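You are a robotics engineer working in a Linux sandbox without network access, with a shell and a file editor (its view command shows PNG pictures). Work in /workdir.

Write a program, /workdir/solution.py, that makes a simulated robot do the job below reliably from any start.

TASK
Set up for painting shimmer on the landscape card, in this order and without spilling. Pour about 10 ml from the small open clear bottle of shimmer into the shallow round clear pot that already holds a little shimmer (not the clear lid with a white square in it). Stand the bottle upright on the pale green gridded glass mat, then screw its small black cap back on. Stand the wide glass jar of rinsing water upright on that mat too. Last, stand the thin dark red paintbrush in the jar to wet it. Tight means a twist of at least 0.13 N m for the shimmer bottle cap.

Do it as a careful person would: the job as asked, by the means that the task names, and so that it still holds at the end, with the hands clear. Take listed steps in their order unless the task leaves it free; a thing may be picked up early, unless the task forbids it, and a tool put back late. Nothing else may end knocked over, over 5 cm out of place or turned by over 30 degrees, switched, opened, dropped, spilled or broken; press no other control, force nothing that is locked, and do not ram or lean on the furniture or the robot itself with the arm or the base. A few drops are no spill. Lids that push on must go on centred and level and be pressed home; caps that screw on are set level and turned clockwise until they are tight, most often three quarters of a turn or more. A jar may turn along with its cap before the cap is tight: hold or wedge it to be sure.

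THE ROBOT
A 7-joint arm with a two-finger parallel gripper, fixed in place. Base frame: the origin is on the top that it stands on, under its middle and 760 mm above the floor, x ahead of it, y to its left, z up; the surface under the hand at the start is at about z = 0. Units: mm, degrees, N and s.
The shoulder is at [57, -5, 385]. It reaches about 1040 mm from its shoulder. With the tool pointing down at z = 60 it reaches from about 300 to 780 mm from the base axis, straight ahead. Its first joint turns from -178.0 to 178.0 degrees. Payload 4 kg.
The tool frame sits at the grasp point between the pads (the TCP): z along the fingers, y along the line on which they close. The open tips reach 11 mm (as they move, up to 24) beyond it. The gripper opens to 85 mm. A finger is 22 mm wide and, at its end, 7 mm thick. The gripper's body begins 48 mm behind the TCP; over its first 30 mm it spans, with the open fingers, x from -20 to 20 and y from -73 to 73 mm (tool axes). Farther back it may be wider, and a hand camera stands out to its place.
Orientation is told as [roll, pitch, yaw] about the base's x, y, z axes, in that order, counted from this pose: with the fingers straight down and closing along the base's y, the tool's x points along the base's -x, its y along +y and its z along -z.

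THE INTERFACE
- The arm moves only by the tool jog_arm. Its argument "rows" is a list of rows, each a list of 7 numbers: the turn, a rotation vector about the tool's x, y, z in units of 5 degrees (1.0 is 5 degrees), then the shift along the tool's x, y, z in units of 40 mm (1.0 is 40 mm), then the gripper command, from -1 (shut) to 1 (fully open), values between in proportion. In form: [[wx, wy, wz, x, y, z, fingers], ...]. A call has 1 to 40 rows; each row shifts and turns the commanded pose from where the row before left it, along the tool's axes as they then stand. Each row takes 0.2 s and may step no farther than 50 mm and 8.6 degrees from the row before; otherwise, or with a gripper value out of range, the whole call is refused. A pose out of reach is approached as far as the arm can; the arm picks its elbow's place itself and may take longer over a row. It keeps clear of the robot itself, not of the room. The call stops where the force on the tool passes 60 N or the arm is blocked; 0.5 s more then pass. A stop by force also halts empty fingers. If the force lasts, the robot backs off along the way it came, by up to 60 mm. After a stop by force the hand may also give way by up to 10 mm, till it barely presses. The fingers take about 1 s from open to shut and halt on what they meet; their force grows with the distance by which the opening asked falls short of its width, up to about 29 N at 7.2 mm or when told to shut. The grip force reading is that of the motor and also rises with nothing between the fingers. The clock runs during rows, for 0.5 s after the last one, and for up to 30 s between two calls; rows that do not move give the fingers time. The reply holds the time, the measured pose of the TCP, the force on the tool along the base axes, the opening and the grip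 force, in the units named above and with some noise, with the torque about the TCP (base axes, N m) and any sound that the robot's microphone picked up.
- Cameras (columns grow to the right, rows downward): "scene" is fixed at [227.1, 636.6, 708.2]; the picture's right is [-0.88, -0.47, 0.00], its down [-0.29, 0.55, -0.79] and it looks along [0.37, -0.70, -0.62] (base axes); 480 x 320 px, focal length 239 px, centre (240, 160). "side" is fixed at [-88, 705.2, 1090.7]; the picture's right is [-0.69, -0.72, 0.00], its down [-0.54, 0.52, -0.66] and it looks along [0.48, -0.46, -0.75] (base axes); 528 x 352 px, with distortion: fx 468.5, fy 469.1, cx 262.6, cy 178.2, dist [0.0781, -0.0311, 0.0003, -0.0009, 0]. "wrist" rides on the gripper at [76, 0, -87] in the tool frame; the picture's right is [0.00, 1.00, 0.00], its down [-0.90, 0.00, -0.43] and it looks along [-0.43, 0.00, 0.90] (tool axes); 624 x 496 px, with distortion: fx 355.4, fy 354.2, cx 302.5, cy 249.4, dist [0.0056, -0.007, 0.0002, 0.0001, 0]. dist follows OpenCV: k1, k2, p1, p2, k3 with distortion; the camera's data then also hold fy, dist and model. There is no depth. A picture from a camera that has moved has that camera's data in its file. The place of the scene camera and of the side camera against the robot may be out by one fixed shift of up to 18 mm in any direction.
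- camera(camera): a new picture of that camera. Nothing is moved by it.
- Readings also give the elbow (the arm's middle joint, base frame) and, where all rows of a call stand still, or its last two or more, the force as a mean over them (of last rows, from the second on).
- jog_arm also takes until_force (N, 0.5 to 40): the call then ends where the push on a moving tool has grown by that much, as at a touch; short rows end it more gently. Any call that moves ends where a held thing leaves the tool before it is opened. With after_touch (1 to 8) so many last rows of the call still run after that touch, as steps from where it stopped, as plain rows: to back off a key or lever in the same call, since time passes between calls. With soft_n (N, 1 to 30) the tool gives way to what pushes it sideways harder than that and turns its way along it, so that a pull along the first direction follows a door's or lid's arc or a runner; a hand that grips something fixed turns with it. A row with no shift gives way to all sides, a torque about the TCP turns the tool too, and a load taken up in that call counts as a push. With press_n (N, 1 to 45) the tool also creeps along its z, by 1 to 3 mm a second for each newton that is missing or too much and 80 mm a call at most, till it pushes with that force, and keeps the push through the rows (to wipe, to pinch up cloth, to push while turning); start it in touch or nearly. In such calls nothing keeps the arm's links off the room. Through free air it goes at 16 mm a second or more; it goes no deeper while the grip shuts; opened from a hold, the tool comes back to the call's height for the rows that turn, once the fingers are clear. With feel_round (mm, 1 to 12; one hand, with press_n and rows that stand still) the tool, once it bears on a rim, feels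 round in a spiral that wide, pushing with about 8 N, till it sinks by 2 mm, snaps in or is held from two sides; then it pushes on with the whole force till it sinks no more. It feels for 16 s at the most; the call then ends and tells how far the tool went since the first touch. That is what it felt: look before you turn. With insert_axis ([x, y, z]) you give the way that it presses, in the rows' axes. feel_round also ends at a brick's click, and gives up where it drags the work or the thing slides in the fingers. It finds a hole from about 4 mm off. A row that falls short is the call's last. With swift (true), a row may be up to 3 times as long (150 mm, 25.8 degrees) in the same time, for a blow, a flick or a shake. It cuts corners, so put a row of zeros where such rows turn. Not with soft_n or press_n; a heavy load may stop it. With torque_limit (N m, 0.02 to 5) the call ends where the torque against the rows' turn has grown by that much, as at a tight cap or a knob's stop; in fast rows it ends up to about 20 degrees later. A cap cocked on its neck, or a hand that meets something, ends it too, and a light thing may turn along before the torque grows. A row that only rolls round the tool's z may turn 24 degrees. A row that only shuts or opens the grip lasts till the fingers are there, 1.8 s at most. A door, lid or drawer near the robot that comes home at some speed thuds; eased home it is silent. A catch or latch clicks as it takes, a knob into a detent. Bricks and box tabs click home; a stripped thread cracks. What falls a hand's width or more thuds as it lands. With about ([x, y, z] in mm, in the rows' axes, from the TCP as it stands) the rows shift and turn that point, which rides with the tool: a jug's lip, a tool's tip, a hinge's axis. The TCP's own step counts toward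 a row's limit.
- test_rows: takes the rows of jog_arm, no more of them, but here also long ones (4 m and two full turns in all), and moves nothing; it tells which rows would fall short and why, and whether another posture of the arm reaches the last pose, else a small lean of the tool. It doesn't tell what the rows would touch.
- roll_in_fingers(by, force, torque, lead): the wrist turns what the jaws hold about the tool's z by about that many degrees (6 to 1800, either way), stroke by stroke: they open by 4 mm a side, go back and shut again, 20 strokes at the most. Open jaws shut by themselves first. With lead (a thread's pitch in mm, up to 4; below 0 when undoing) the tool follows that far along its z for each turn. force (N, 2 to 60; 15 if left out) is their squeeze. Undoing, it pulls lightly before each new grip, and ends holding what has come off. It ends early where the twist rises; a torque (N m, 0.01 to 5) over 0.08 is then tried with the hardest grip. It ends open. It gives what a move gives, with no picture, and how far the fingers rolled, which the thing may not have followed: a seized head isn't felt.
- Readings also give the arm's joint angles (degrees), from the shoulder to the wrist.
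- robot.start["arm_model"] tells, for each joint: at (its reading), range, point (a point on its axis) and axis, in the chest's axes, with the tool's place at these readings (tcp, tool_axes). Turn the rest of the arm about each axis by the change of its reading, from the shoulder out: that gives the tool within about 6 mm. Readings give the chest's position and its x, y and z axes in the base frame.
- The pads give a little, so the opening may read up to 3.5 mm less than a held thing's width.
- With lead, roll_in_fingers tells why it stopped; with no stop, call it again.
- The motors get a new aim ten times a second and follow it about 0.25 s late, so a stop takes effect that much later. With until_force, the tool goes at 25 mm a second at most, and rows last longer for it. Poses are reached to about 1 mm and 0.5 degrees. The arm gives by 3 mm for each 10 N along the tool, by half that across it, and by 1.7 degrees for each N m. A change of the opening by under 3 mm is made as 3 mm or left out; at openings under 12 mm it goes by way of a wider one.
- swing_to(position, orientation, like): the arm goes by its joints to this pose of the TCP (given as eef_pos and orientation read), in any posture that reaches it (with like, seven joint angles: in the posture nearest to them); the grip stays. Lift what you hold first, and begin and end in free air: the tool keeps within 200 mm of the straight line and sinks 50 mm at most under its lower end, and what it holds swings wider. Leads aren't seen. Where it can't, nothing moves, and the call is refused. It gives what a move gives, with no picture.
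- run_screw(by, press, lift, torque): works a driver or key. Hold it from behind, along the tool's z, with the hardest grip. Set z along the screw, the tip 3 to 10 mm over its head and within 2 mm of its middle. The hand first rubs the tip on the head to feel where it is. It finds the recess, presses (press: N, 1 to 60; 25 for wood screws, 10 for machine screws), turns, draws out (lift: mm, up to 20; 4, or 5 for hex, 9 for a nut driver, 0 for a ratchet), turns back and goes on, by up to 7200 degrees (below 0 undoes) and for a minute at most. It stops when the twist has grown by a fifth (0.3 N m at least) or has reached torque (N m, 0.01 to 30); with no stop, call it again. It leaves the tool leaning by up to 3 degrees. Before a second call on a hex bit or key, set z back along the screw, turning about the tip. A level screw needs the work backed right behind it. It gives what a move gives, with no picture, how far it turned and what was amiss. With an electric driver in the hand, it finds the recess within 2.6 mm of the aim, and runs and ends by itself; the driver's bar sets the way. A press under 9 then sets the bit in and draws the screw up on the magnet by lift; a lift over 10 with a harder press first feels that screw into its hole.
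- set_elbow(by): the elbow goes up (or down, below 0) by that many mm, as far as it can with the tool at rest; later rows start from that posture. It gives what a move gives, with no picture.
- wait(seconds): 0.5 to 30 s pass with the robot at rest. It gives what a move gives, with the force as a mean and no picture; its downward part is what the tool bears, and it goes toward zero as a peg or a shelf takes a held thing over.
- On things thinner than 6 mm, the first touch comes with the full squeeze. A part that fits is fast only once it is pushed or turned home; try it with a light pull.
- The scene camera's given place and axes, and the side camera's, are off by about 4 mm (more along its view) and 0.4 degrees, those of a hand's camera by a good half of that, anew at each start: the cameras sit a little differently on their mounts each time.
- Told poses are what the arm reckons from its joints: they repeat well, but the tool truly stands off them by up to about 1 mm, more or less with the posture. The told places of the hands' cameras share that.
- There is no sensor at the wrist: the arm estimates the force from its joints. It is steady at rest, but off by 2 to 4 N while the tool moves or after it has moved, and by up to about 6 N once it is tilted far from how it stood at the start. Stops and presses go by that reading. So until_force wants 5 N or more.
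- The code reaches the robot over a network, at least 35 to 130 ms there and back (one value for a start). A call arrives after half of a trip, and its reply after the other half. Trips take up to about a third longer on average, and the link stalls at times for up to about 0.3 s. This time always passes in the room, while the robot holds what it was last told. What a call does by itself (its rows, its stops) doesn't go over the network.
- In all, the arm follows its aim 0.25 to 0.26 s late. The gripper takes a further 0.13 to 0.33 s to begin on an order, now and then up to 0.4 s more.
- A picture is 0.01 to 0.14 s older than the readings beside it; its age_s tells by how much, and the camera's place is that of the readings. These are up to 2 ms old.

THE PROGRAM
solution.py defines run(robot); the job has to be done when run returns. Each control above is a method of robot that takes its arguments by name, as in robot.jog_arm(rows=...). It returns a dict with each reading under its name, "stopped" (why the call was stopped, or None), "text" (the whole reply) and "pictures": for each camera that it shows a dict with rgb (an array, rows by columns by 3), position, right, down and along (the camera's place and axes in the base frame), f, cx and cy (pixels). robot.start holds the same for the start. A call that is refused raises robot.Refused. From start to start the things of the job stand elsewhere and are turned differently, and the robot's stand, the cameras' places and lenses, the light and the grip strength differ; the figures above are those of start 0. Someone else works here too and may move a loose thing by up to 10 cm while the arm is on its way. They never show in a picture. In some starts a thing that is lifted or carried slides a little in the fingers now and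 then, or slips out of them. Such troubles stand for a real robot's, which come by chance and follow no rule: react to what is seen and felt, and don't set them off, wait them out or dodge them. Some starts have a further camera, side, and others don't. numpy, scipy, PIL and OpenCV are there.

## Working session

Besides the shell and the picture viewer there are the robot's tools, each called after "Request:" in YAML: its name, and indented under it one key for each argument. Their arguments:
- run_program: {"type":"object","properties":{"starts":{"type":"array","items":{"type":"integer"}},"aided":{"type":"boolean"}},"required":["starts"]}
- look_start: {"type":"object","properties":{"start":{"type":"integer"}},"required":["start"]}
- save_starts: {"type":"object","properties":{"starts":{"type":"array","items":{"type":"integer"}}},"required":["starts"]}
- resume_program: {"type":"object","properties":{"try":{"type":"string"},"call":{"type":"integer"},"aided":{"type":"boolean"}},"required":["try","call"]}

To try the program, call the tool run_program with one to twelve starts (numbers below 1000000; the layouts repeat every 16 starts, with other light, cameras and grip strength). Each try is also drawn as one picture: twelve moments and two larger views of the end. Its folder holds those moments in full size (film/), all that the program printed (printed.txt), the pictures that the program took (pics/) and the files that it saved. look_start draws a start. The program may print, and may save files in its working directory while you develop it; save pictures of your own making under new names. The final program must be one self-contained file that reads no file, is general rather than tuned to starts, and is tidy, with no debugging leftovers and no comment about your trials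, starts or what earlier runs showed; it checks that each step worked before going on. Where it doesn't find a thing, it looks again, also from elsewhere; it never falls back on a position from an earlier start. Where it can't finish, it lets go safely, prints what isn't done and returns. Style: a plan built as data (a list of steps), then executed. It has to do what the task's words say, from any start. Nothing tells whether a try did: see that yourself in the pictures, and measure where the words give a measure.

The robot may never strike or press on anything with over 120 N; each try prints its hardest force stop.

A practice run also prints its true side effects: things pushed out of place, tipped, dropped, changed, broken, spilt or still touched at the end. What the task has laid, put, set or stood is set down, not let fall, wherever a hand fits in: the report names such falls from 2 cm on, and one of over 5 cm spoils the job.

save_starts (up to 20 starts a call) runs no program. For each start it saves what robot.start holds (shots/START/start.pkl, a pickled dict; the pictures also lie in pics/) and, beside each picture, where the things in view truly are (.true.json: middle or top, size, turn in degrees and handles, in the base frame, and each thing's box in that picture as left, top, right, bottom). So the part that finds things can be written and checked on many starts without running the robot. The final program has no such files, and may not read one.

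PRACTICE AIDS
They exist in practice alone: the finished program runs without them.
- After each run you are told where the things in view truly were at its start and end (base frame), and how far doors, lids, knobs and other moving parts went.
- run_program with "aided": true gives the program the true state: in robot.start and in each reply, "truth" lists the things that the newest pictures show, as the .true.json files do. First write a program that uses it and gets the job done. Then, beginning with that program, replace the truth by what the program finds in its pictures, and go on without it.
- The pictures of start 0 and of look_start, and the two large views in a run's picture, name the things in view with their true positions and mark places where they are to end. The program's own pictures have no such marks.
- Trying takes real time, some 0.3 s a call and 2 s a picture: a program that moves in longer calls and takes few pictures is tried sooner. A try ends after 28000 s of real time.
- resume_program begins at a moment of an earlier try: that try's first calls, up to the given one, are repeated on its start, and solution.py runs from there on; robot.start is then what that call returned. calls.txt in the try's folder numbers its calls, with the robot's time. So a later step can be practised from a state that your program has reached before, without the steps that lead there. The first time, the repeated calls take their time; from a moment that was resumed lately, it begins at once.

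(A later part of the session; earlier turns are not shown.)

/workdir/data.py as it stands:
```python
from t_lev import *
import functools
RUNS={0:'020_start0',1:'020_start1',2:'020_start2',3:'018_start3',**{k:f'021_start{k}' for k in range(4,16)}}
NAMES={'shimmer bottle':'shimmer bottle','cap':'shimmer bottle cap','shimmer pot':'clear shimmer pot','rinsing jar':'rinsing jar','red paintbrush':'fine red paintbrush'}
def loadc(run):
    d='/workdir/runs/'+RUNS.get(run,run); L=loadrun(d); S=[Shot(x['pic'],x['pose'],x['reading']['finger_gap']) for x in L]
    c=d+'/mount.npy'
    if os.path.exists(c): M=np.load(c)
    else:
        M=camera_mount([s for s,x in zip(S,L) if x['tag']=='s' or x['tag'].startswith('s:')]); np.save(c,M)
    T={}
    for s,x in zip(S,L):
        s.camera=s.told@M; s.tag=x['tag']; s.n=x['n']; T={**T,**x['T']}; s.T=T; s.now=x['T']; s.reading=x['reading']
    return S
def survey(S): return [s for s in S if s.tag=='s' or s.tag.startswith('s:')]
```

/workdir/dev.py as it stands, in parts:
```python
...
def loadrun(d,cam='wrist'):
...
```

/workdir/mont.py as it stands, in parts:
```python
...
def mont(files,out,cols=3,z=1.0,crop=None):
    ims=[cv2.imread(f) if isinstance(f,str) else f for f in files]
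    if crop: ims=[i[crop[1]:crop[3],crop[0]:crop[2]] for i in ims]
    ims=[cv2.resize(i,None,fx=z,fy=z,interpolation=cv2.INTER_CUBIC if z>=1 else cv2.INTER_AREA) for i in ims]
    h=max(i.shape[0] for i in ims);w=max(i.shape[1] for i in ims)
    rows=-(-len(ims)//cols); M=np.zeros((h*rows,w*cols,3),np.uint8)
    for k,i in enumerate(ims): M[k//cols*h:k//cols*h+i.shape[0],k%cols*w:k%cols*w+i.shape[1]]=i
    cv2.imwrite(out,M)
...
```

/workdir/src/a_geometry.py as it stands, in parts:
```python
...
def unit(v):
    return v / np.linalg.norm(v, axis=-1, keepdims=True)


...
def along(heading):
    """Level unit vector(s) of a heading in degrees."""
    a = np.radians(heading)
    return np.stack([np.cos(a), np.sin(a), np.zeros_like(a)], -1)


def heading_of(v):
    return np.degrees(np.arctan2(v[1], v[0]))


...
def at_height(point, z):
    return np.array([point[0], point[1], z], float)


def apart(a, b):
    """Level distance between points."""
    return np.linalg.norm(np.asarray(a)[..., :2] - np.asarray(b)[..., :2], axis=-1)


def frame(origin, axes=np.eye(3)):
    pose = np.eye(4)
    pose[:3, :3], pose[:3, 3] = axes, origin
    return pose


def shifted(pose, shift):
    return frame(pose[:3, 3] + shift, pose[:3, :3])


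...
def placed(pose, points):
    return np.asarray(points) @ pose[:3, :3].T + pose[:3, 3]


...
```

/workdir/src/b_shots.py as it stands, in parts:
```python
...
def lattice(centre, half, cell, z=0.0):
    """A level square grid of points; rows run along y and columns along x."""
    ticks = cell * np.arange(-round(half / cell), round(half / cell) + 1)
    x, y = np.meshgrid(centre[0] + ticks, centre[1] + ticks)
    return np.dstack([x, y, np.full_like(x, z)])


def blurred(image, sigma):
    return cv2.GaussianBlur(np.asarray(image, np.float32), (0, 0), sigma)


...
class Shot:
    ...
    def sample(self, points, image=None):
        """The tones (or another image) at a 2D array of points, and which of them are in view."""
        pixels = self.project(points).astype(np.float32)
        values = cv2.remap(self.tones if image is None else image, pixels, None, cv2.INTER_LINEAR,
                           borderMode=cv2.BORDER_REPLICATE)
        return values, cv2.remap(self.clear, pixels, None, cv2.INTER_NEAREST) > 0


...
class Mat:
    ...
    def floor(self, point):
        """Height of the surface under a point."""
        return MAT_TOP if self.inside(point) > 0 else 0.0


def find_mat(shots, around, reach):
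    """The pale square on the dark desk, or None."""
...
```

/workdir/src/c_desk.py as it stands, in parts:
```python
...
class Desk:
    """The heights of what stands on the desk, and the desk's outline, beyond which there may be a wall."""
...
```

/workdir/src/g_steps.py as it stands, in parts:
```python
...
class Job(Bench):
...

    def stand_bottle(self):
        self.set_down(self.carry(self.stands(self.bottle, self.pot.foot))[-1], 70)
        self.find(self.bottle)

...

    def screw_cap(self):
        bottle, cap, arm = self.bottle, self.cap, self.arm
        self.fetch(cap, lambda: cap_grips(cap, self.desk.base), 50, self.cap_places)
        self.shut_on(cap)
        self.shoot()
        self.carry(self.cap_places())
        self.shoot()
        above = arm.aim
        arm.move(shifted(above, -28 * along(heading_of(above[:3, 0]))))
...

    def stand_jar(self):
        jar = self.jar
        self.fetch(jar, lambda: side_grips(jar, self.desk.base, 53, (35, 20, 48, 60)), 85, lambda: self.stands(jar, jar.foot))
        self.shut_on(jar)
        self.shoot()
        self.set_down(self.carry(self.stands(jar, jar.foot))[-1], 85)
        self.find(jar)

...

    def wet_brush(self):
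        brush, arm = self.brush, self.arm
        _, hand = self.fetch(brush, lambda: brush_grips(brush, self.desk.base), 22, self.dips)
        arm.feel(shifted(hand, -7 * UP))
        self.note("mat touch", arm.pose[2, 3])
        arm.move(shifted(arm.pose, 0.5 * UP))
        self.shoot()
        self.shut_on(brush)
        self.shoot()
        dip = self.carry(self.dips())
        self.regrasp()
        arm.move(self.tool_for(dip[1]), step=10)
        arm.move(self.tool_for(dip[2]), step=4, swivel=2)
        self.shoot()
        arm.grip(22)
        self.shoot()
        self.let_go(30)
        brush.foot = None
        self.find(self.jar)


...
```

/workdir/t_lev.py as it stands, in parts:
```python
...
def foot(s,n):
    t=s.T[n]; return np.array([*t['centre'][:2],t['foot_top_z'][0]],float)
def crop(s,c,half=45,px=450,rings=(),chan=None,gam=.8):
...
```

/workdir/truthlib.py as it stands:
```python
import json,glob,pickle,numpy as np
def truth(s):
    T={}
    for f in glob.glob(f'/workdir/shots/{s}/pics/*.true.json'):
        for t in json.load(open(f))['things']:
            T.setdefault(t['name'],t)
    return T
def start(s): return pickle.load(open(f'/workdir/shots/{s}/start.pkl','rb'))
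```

View /workdir/tmp/m.png

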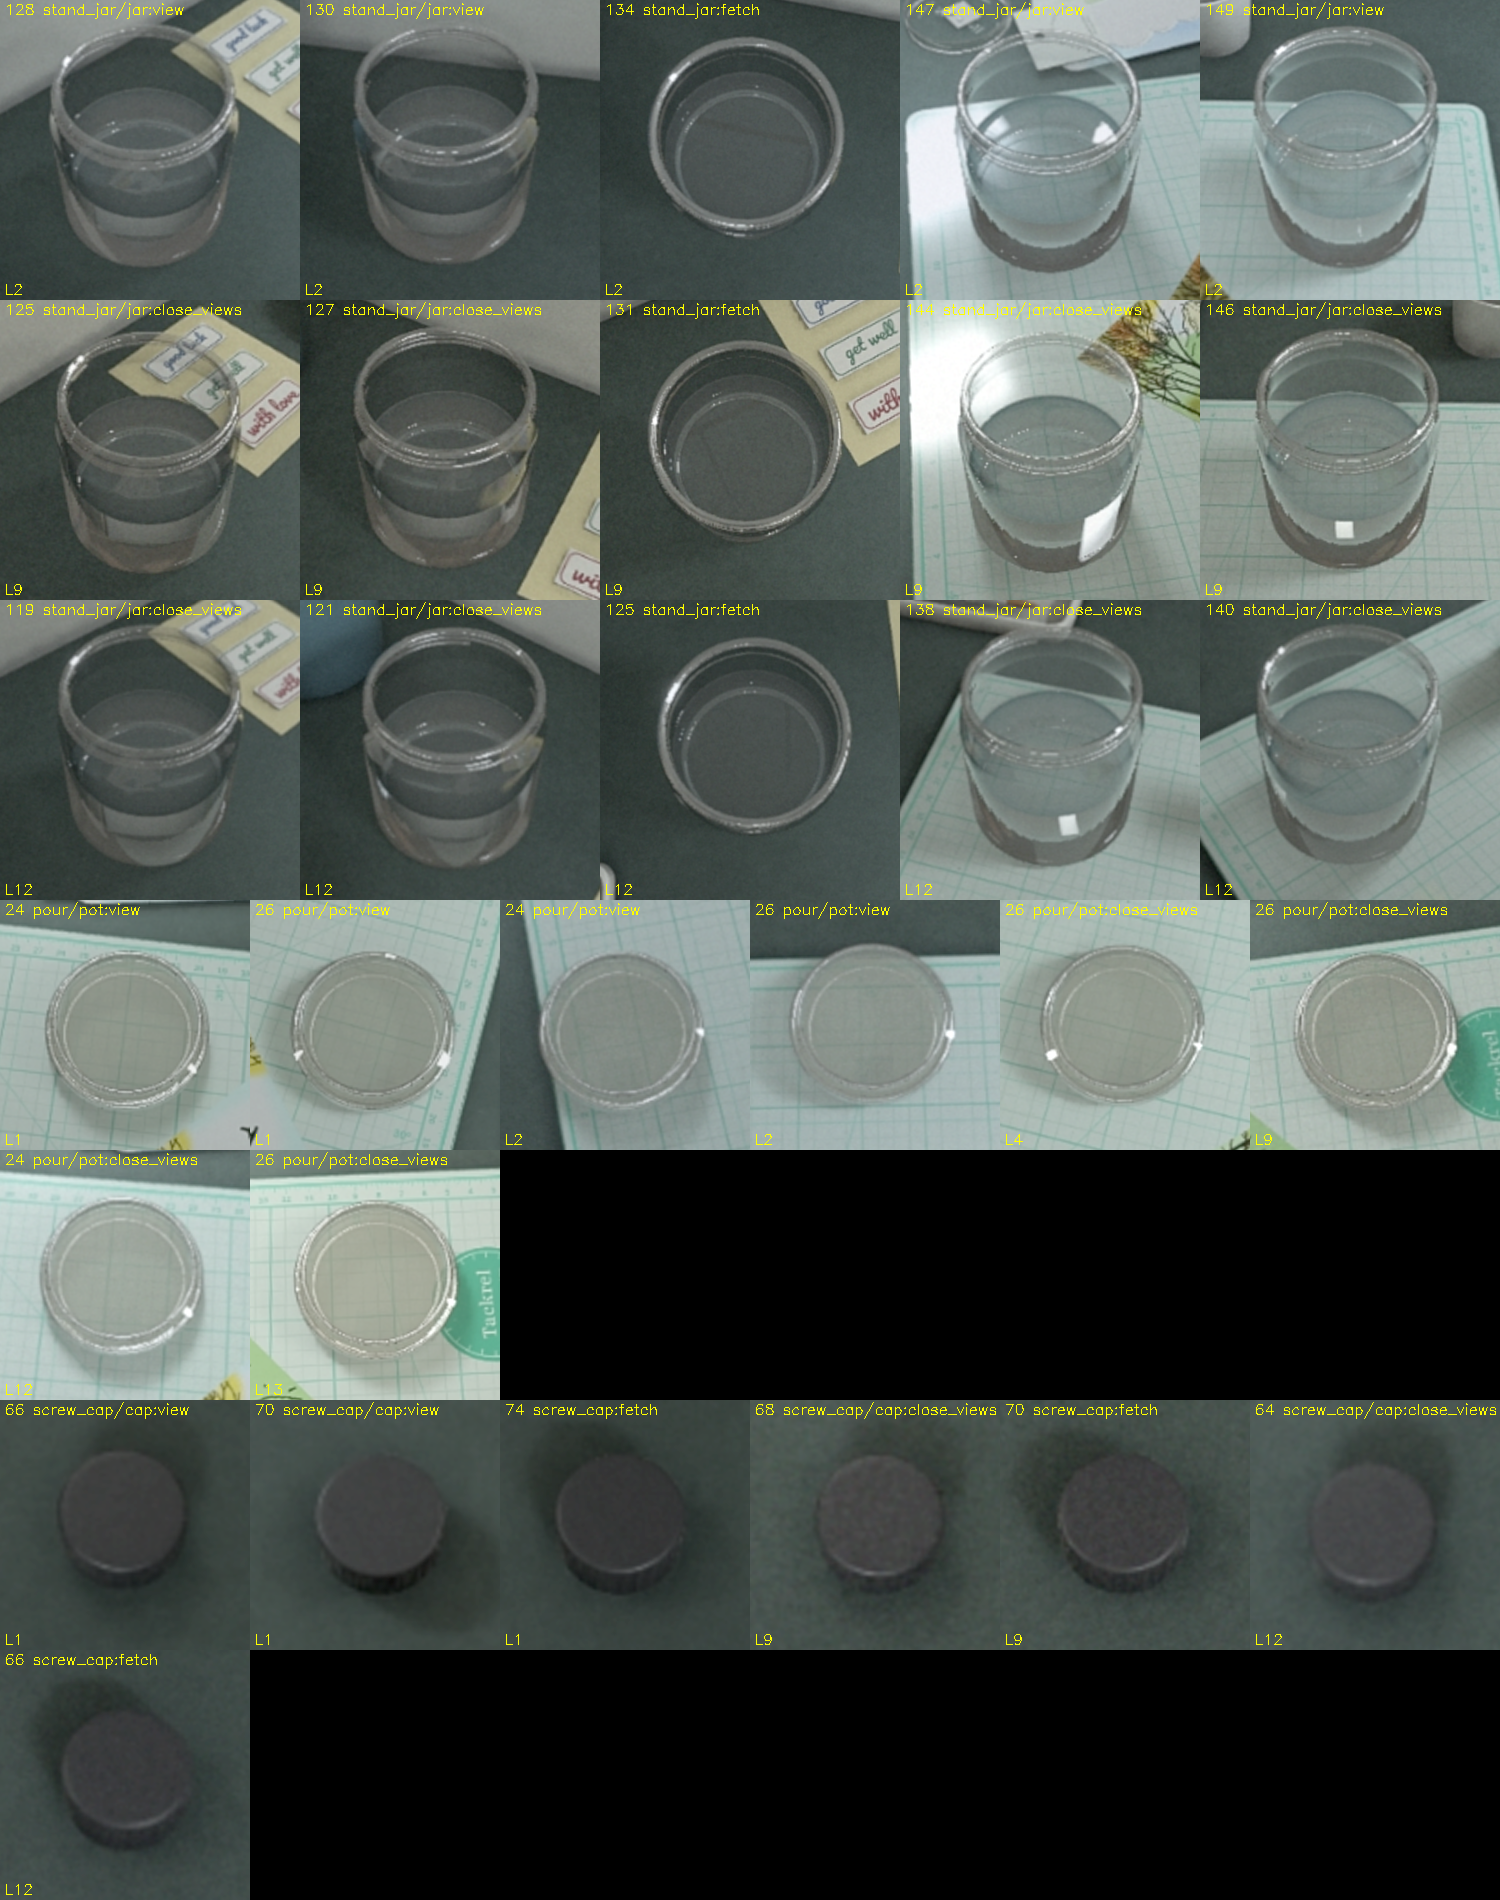

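```bash
cd /workdir && python - <<'EOF'
from data import *
from truthlib import truth
for k in RUNS:
    L=loadrun('runs/'+RUNS[k]); last=dict(truth(k)); out=[]
    for x in L:
        for n,t in x['T'].items():
            if n in last and np.linalg.norm(np.subtract(t['centre'],last[n]['centre']))>3:
                st=x['tag'].split(':')[0].split('/')[0]
                own={'pour':['shimmer bottle'],'stand_bottle':['shimmer bottle'],'screw_cap':['shimmer bottle cap'],'stand_jar':['rinsing jar'],'wet_brush':['fine red paintbrush']}.get(st,[])
                if n not in own or '/' in x['tag'] and st in('pour',): out.append((x['n'],x['tag'],n,np.subtract(t['centre'],last[n]['centre']).round().tolist()))
            last[n]=t
    print(k,out)
print(list(last))
EOF
```

```text
0 []
1 []
2 [(106, 'screw_cap:screw_cap', 'shimmer bottle', [-2.0, 26.0, 0.0]), (113, 'screw_cap:screw_cap', 'shimmer bottle', [1.0, 3.0, 0.0]), (115, 'screw_cap:screw_cap', 'shimmer bottle', [14.0, 0.0, 3.0]), (122, 'screw_cap/bottle:view', 'shimmer bottle', [-17.0, 5.0, -3.0])]
3 []
4 []
5 []
6 []
7 []
8 []
9 [(103, 'screw_cap:screw_cap', 'shimmer bottle', [3.0, -3.0, 0.0])]
10 [(96, 'screw_cap:screw_cap', 'shimmer bottle', [-1.0, -3.0, 0.0])]
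11 []
12 []
13 [(108, 'screw_cap:screw_cap', 'shimmer bottle', [-2.0, -3.0, 0.0])]
14 []
15 []
['shimmer bottle', 'clear shimmer pot', 'glass craft mat', 'rinsing jar', 'fine red paintbrush', 'blank card', 'ochre pastel lid', 'peach pastel lid', 'ochre pastel pan', 'black ink pad lid', 'peach pastel pan', 'empty cellophane sleeve', 'punch lever', 'black ink pad', 'blue paintbrush', 'sealed leaf stamp pack', 'landscape card', 'white mixing cup', 'cloud stencil pack', 'white brush tray', 'red rubber stamp strip', 'shimmer bottle cap', 'clear pot lid', 'small glaze swatch', 'yellow paintbrush', 'brush pot', 'with love foam sticker', 'get well foam sticker', 'sticker backing sheet', 'good luck foam sticker', 'small bead dish', 'bead jar lid', 'navy card', 'bead jar']
```

```bash
cd /workdir && cat > t_crops2.py <<'EOF'
from data import *
rows=[]
for k in [int(x) for x in sys.argv[1].split(',')]:
    S=survey(loadc(k)); S0=S[-1]; a=[];b=[]
    for name,half,dz,n in (('shimmer bottle',55,37,3),('rinsing jar',70,37,3),('shimmer pot',55,10,2),('cap',30,7,2)):
        c=foot(S0,NAMES[name])+dz*UP; got=[s for s in S if s.sample(c[None,None])[1][0,0]]; print(k,name,len(got),end='; ')
        for s in (got*3)[:n]:
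            a.append(crop(s,c,half,170,gam=.7)); b.append(crop(s,c,half,170,chan=1))
    rows+=a+b
mont(rows,'tmp/m.png',10)
EOF
python t_crops2.py 0,5,9,14
```

```text
0 shimmer bottle 2; 0 rinsing jar 3; 0 shimmer pot 3; 0 cap 4; 5 shimmer bottle 2; 5 rinsing jar 3; 5 shimmer pot 3; 5 cap 4; 9 shimmer bottle 4; 9 rinsing jar 2; 9 shimmer pot 3; 9 cap 3; 14 shimmer bottle 3; 14 rinsing jar 3; 14 shimmer pot 3; 14 cap 3; 
```

View /workdir/tmp/m.png

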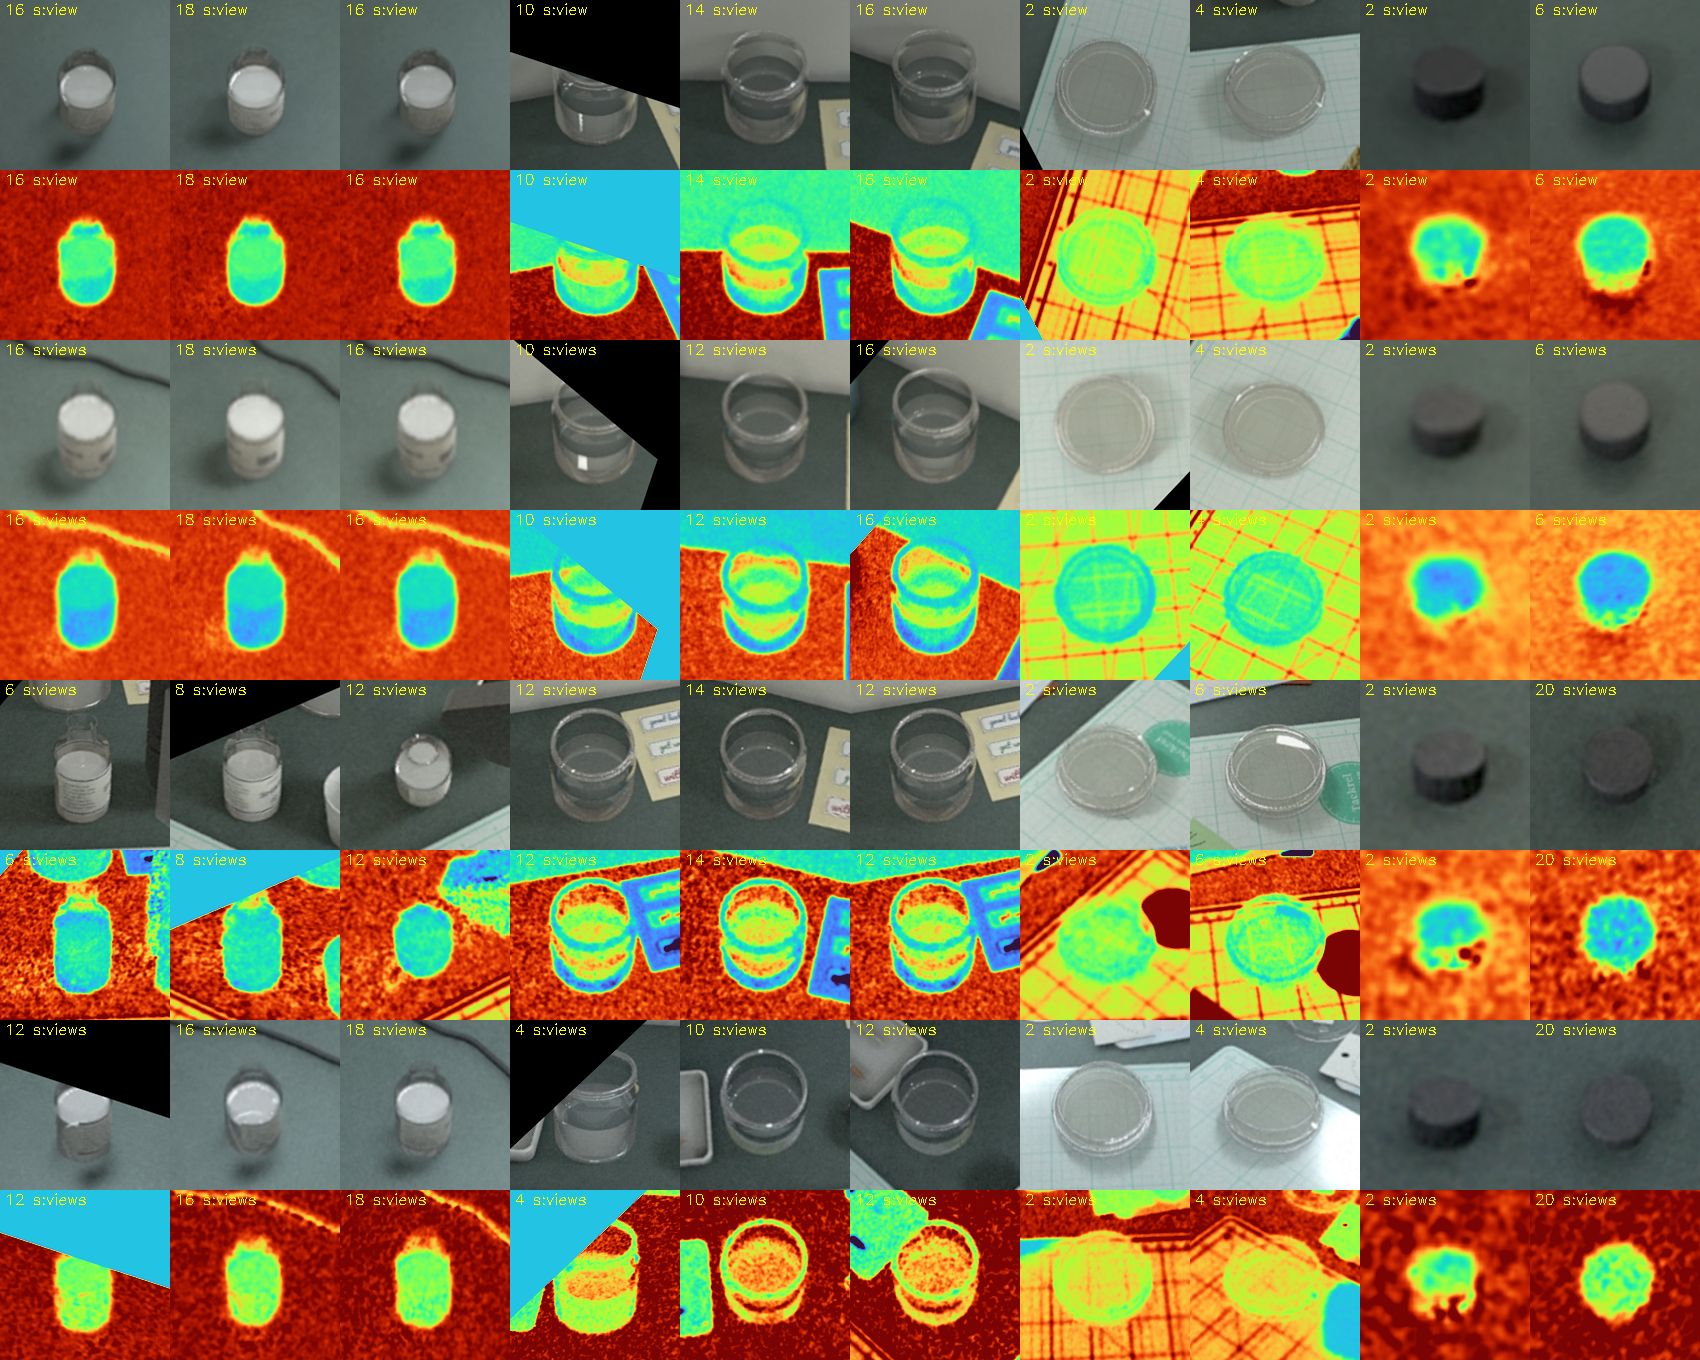

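```bash
cd /workdir && cat > t_rz.py <<'EOF'
from data import *
import matplotlib
EOF
python -c "import matplotlib; print(matplotlib.__version__)"; cat > t_rz.py <<'EOF'
from data import *
SP={'shimmer bottle':(('pour/bottle','pour:fetch','stand_bottle/'),6,24,80),'rinsing jar':(('stand_jar/','stand_jar:fetch'),24,42,80),'shimmer pot':(('pour/pot','s:'),22,40,26),'cap':(('screw_cap/cap','screw_cap:fetch'),6,20,20)}
acc={}
for k in RUNS:
    for s in loadc(k):
        for name,(tags,r0,r1,h) in SP.items():
            if s.tag.startswith(tags) and NAMES[name] in s.now:
                f=foot(s,NAMES[name]); f[2]=5*(f[2]>2.5)
                if not s.sample((f+h/2*UP)[None,None])[1][0,0] or np.linalg.norm(s.eye-f)>420: continue
                img=blurred(s.tones,.7); face=heading_of(s.eye-f)
                for side,azs in (('near',np.arange(-50,51,10)),('side',np.r_[80:91:5,-90:-79:5]),('far',np.arange(130,231,10))):
                    R,Z=np.meshgrid(np.arange(r0,r1,.25),np.arange(h,-4,-.25)); o=[]
                    for az in azs:
                        n=along(float(face+az)); P=f+R[...,None]*n+Z[...,None]*UP
                        d=s.sample(P+.5*n,img)[0]-s.sample(P-.5*n,img)[0]
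                        o.append(np.dstack([np.tanh(d[...,1]/.04),np.tanh(d[...,0]/.2),np.abs(np.tanh(d[...,0]/.2))]))
                    acc.setdefault((name,side),[]).append(np.mean(o,0))
W=[]
for name,(tags,r0,r1,h) in SP.items():
    row=[]
    for side in ('near','side','far'):
        m=np.mean(acc[name,side],0)
        for c in range(3):
            im=cv2.applyColorMap(np.clip((m[...,c]+(.7 if c<2 else 0))/(1.4 if c<2 else .7)*255,0,255).astype(np.uint8),cv2.COLORMAP_TURBO)
            im=cv2.resize(im,None,fx=2,fy=2,interpolation=cv2.INTER_NEAREST)
            for r in range(r0,r1):
                if r%5==0: im[::4,int((r-r0)*8)]=0; cv2.putText(im,str(r),(int((r-r0)*8)-8,im.shape[0]-3),0,.35,(0,0,0))
            for z in range(0,h,10): im[int((h-z)*8),::4]=0; cv2.putText(im,str(z),(0,int((h-z)*8)),0,.35,(0,0,0))
            cv2.putText(im,side+['G','B','|B|'][c],(4,12),0,.45,(0,0,0)); row.append(cv2.copyMakeBorder(im,0,4,0,160-im.shape[1],0))
    W.append(np.hstack(row))
cv2.imwrite('tmp/m.png',np.vstack(W))
EOF
time python t_rz.py
```

```text
Traceback (most recent call last):
  File "<string>", line 1, in <module>
    import matplotlib; print(matplotlib.__version__)
    ^^^^^^^^^^^^^^^^^
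ModuleNotFoundError: No module named 'matplotlib'

real	0m29.863s
user	0m28.892s
sys	0m0.594s
```

View /workdir/tmp/m.png

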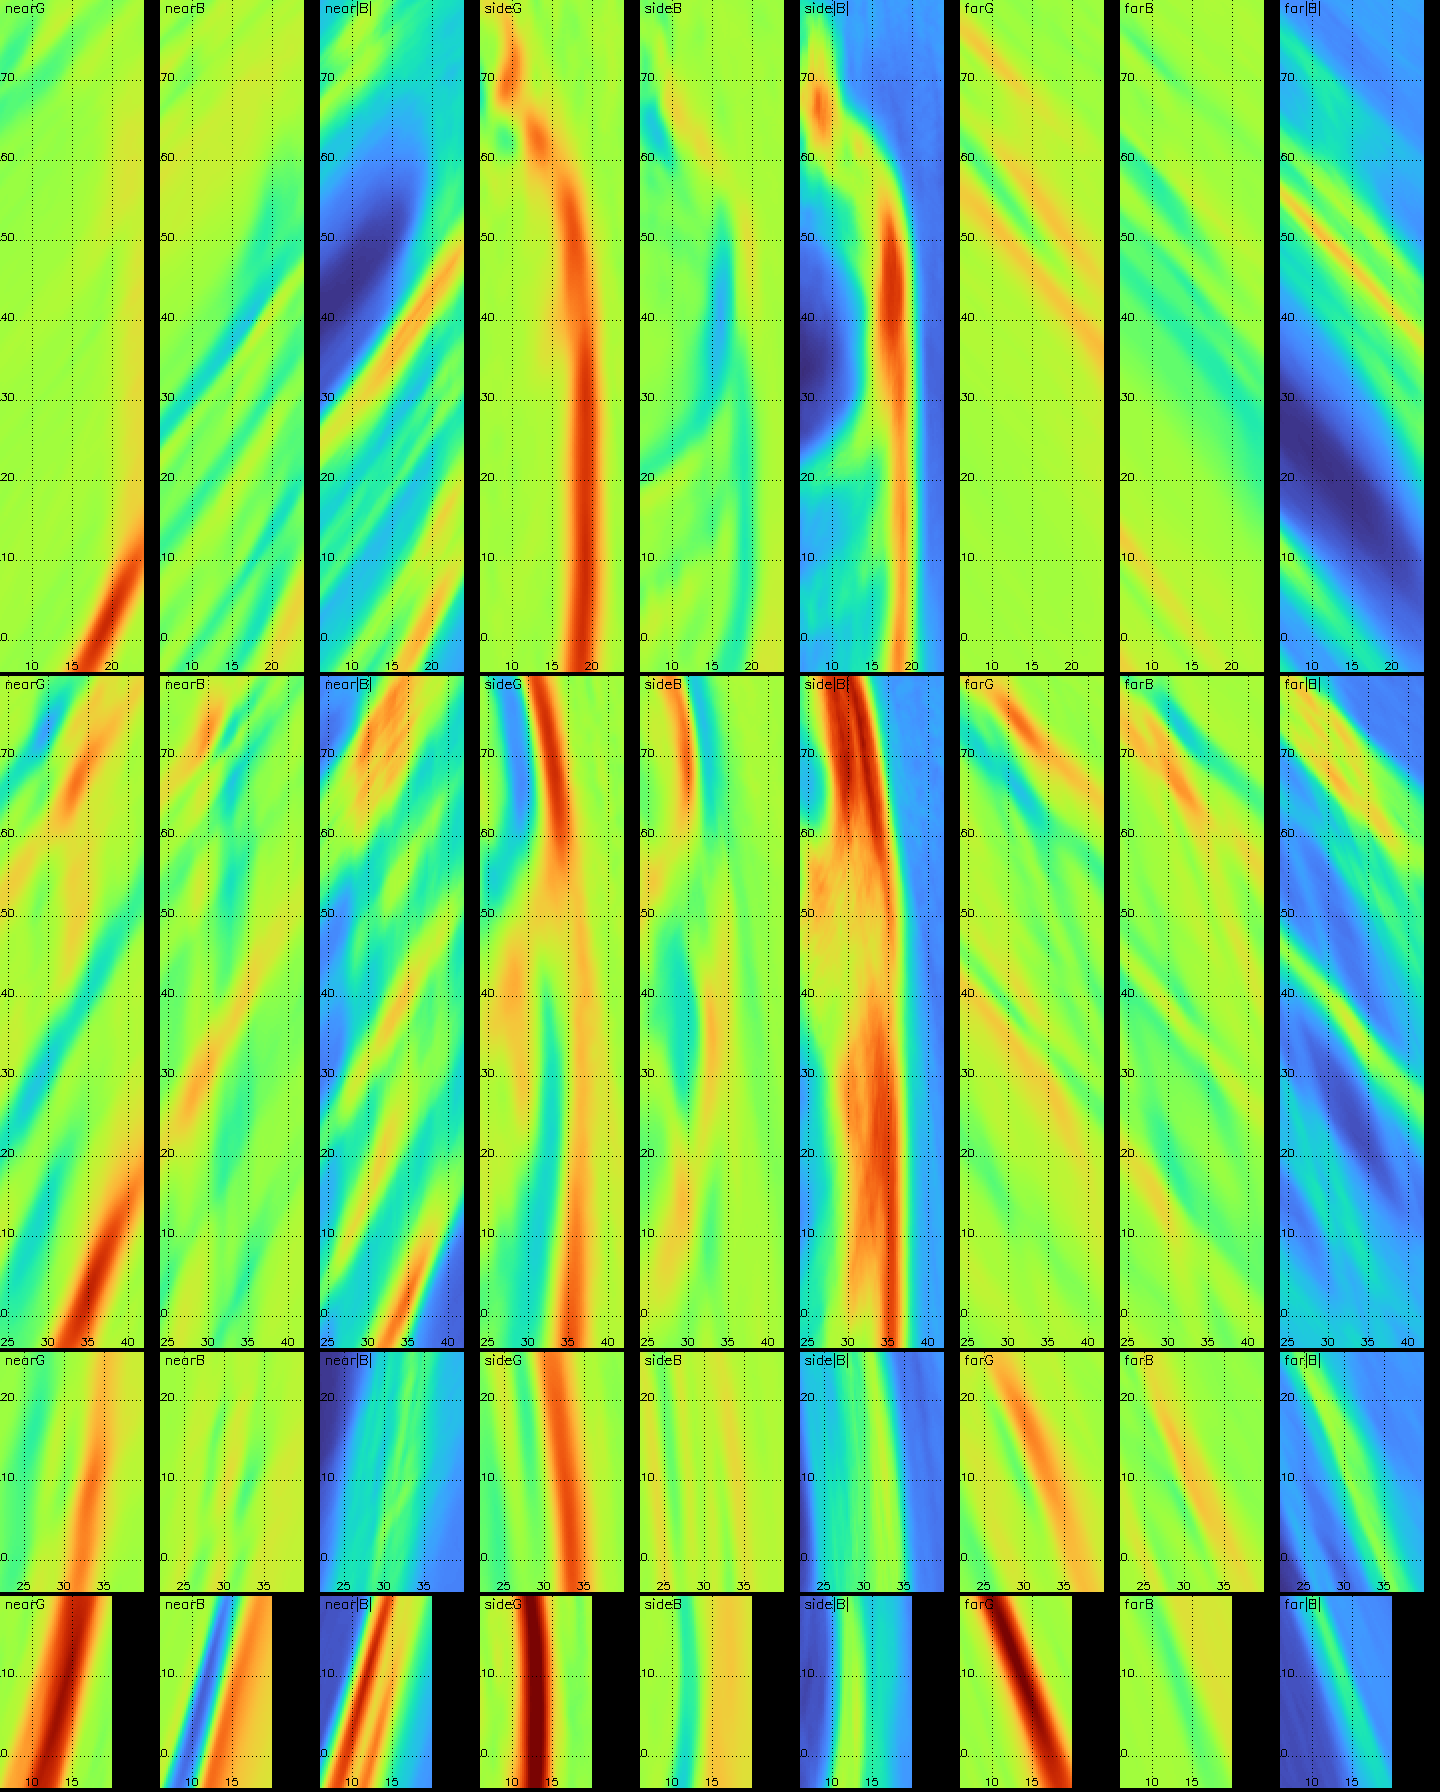

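```bash
cd /workdir && cat > src/e_spot.py <<'EOF'
# ---------------------------------------------------------------- telling the things in pictures
#
# The desk and the mat are both green, and the things of the job are not. An edge of a round thing is
# (radius, height, from, to, sign): an arc on either hand, in degrees from the side that faces the camera
# (90 is the outline's flank), across which the picture gets greener outwards (sign 1) or inwards (-1).


def flanks(radius, low, high):
    return [(radius, z, 88, 88, 1) for z in np.arange(low, high, 2.5)]


BOTTLE_EDGES = ((18.3, 0, 0, 85, 1), (18.6, 42, 95, 130, 1), *flanks(18.8, 2, 45))
CAP_EDGES = ((13.2, 13, 90, 180, 1), (13.0, 4, 0, 90, 1))
POT_EDGES = ((33.0, 3, 0, 90, 1), (31.6, 16, 90, 180, 1))
JAR_EDGES = ((32.8, 72, 90, 180, 1), (33.6, 66, 0, 90, 1), (29.3, 71, 0, 180, -1), (34.7, 2, 0, 85, 1))


def contour(edges, eye):
    """Points on the edges as seen from an eye in the thing's frame, and the directions in which they get greener."""
    points, normals = [], []
    for radius, z, first, last, sign in edges:
        flank = np.degrees(np.arccos(min(1.0, radius / np.hypot(*eye[:2]))))
        first, last = np.interp([first, last], [0, 90, 180], [0, flank, 180])
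        count = 1 + int(radius * np.radians(last - first) / 2.5)
        arc = first + (last - first) * (np.arange(count) + 0.5) / count
        outward = along(heading_of(eye) + np.r_[arc, -arc])
        points.append(radius * outward + z * UP)
        normals.append(sign * outward)
    return np.concatenate(points), np.concatenate(normals)


def edge_match(shots, edges, pose, shifts, width):
    """How well the pictures show the edges of a thing at this pose, for each shift of it: 0 to about 1."""
    total, count, whole = np.zeros(len(shifts)), np.zeros(len(shifts)), np.inf
    for shot in shots:
        points, normals = contour(edges, placed(np.linalg.inv(pose), shot.eye))
        whole = min(whole, len(points))
        if not shot.sample(placed(pose, points)[None])[1].any():
            continue
        image = blurred(shot.tones, max(0.7, 0.5 * width * shot.focal[0] / np.linalg.norm(shot.eye - pose[:3, 3])))
        (inner, _), (outer, seen) = (shot.sample(placed(pose, points + side * width * normals) + shifts[:, None], image)
                                     for side in (-1, 1))
        step = outer - inner
        total += (seen * (np.tanh(step[..., 1] / 0.06) + 0.25 * np.tanh(np.abs(step[..., 0]) / 0.3))).sum(1)
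        count += seen.sum(1)
    return total / np.maximum(count, 0.6 * whole)


def fit_edges(shots, edges, pose, axes, reach):
    """The pose, shifted along two axes by up to `reach`, that suits the pictures best; and how well it does."""
    for half, cell, width in ((reach, 1.5, 1.6), (2.0, 0.25, 0.8)):
        shifts = lattice((0, 0), half, cell)[..., :2].reshape(-1, 2) @ axes
        match = edge_match(shots, edges, pose, shifts, width)
        pose = shifted(pose, shifts[match.argmax()])
    return pose, edge_match(shots, edges, pose, np.zeros((1, 3)), 1.6)[0]


def likely_places(shots, edges, around, reach, count):
    """The places within reach where the pictures most nearly show the arcs of a round thing."""
    cell = 3.0
    grid = lattice(around, reach + 45, cell, MAT_TOP / 2)
    total, weight = np.zeros((2, *grid.shape[:2]), np.float32)
    arcs = [edge for edge in edges if edge[3] > edge[2]]
    for shot, (radius, z, first, last, sign) in itertools.product(shots, arcs):
        green, seen = shot.sample(grid + z * UP, blurred(shot.tones[..., 1], 1.0))
        slope = sign * np.dstack(np.gradient(blurred(green, 0.8))[::-1])
        slope *= seen[..., None] / (np.linalg.norm(slope, axis=2, keepdims=True) + 0.012)
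        facing = np.degrees(np.arccos(np.clip((unit(slope + 1e-9) * unit((shot.eye - grid)[..., :2] + 1e-9)).sum(2), -1, 1)))
        slope[(facing < first - 10) | (facing > last + 10)] = 0
        offsets = lattice((0, 0), radius + cell, cell)[..., :2] + 1e-9
        ring = np.maximum(1 - np.abs(np.linalg.norm(offsets, axis=2) - radius) / cell, 0)
        total += sum(cv2.filter2D(slope[..., k], -1, ring * unit(offsets)[..., k]) for k in (0, 1))
        weight += cv2.filter2D(seen.astype(np.float32), -1, ring) * (last - first) / 180
    whole = sum(radius * (last - first) for radius, _, first, last, _ in arcs) * np.pi / 90 / cell
    score = total / (weight + 0.5 * whole) * (apart(grid, around) < reach)
    peaks = (score == ndimage.maximum_filter(score, 7)) & (score > 0.05)
    return grid[peaks][np.argsort(-score[peaks])[:count]]
EOF
cat > t_spot.py <<'EOF'
from data import *
E={'shimmer bottle':BOTTLE_EDGES,'cap':CAP_EDGES,'shimmer pot':POT_EDGES,'rinsing jar':JAR_EDGES}
FACE={'shimmer bottle':(10,28),'cap':(9,14),'shimmer pot':(22,6),'rinsing jar':(20,35)}
def face(shots,foot,r,z):
    g=lattice(foot,r,1.5,foot[2]+z); m=apart(g,foot)<r
    v=[(t[s&m]) for t,s in (sh.sample(g) for sh in shots)]; v=np.concatenate(v)
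    return np.median(v,0) if len(v) else np.zeros(3)
for k in RUNS:
    S=survey(loadc(k)); T=S[-1].T; mc=np.array(T['glass craft mat']['centre']); mat=find_mat(S,mc,100); desk=Desk(S,mat,np.array([57,-5,0.]))
    for name in sys.argv[1].split(','):
        t0=time.time(); f=foot(S[-1],NAMES[name]); C=likely_places(S,E[name],mat.centre,600,10); out=[]
        for i,c in enumerate(C):
            p,m=fit_edges(S,E[name],frame(at_height(c,mat.floor(c))),np.eye(3)[:2],6); p=p[:3,3]
            near=min(T,key=lambda n:apart(T[n]['centre'],p)); 
            out.append((m,i,apart(p,f),near if apart(T[near]['centre'],p)<30 else '-',face(S,p,*FACE[name])-desk.desk_tone))
        out.sort(key=lambda o:-o[0]); tr=[o for o in out if o[2]<6][:1]; fa=[o for o in out if o[2]>=12][:2]
        print(k,name[-6:],'%.1fs'%(time.time()-t0),*['TRUE %.2f #%d err %.1f %s'%(o[0],o[1],o[2],o[4].round(2)) for o in tr],*['| %.2f #%d %s %s'%(o[0],o[1],o[3][:12],o[4].round(2)) for o in fa])
EOF
(python t_spot.py 'shimmer bottle,cap' | sort -k2,2 -s > tmp/a.txt &  python t_spot.py 'shimmer pot,rinsing jar' | sort -k2,3 -s > tmp/b.txt; wait); cat tmp/a.txt tmp/b.txt
```

```text
Traceback (most recent call last):
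Traceback (most recent call last):
  File "/workdir/t_spot.py", line 9, in <module>
    S=survey(loadc(k)); T=S[-1].T; mc=np.array(T['glass craft mat']['centre']); mat=find_mat(S,mc,100); desk=Desk(S,mat,np.array([57,-5,0.]))
                                                                                                             ~~~~^^^^^^^^^^^^^^^^^^^^^^^^^^^^
  File "/workdir/src/c_desk.py", line 62, in __init__
    self.grid = lattice(mat.centre, 680, CELL)
                        ^^^^^^^^^^
AttributeError: 'NoneType' object has no attribute 'centre'
  File "/workdir/t_spot.py", line 9, in <module>
    S=survey(loadc(k)); T=S[-1].T; mc=np.array(T['glass craft mat']['centre']); mat=find_mat(S,mc,100); desk=Desk(S,mat,np.array([57,-5,0.]))
                                                                                                             ~~~~^^^^^^^^^^^^^^^^^^^^^^^^^^^^
  File "/workdir/src/c_desk.py", line 62, in __init__
    self.grid = lattice(mat.centre, 680, CELL)
                        ^^^^^^^^^^
AttributeError: 'NoneType' object has no attribute 'centre'
```

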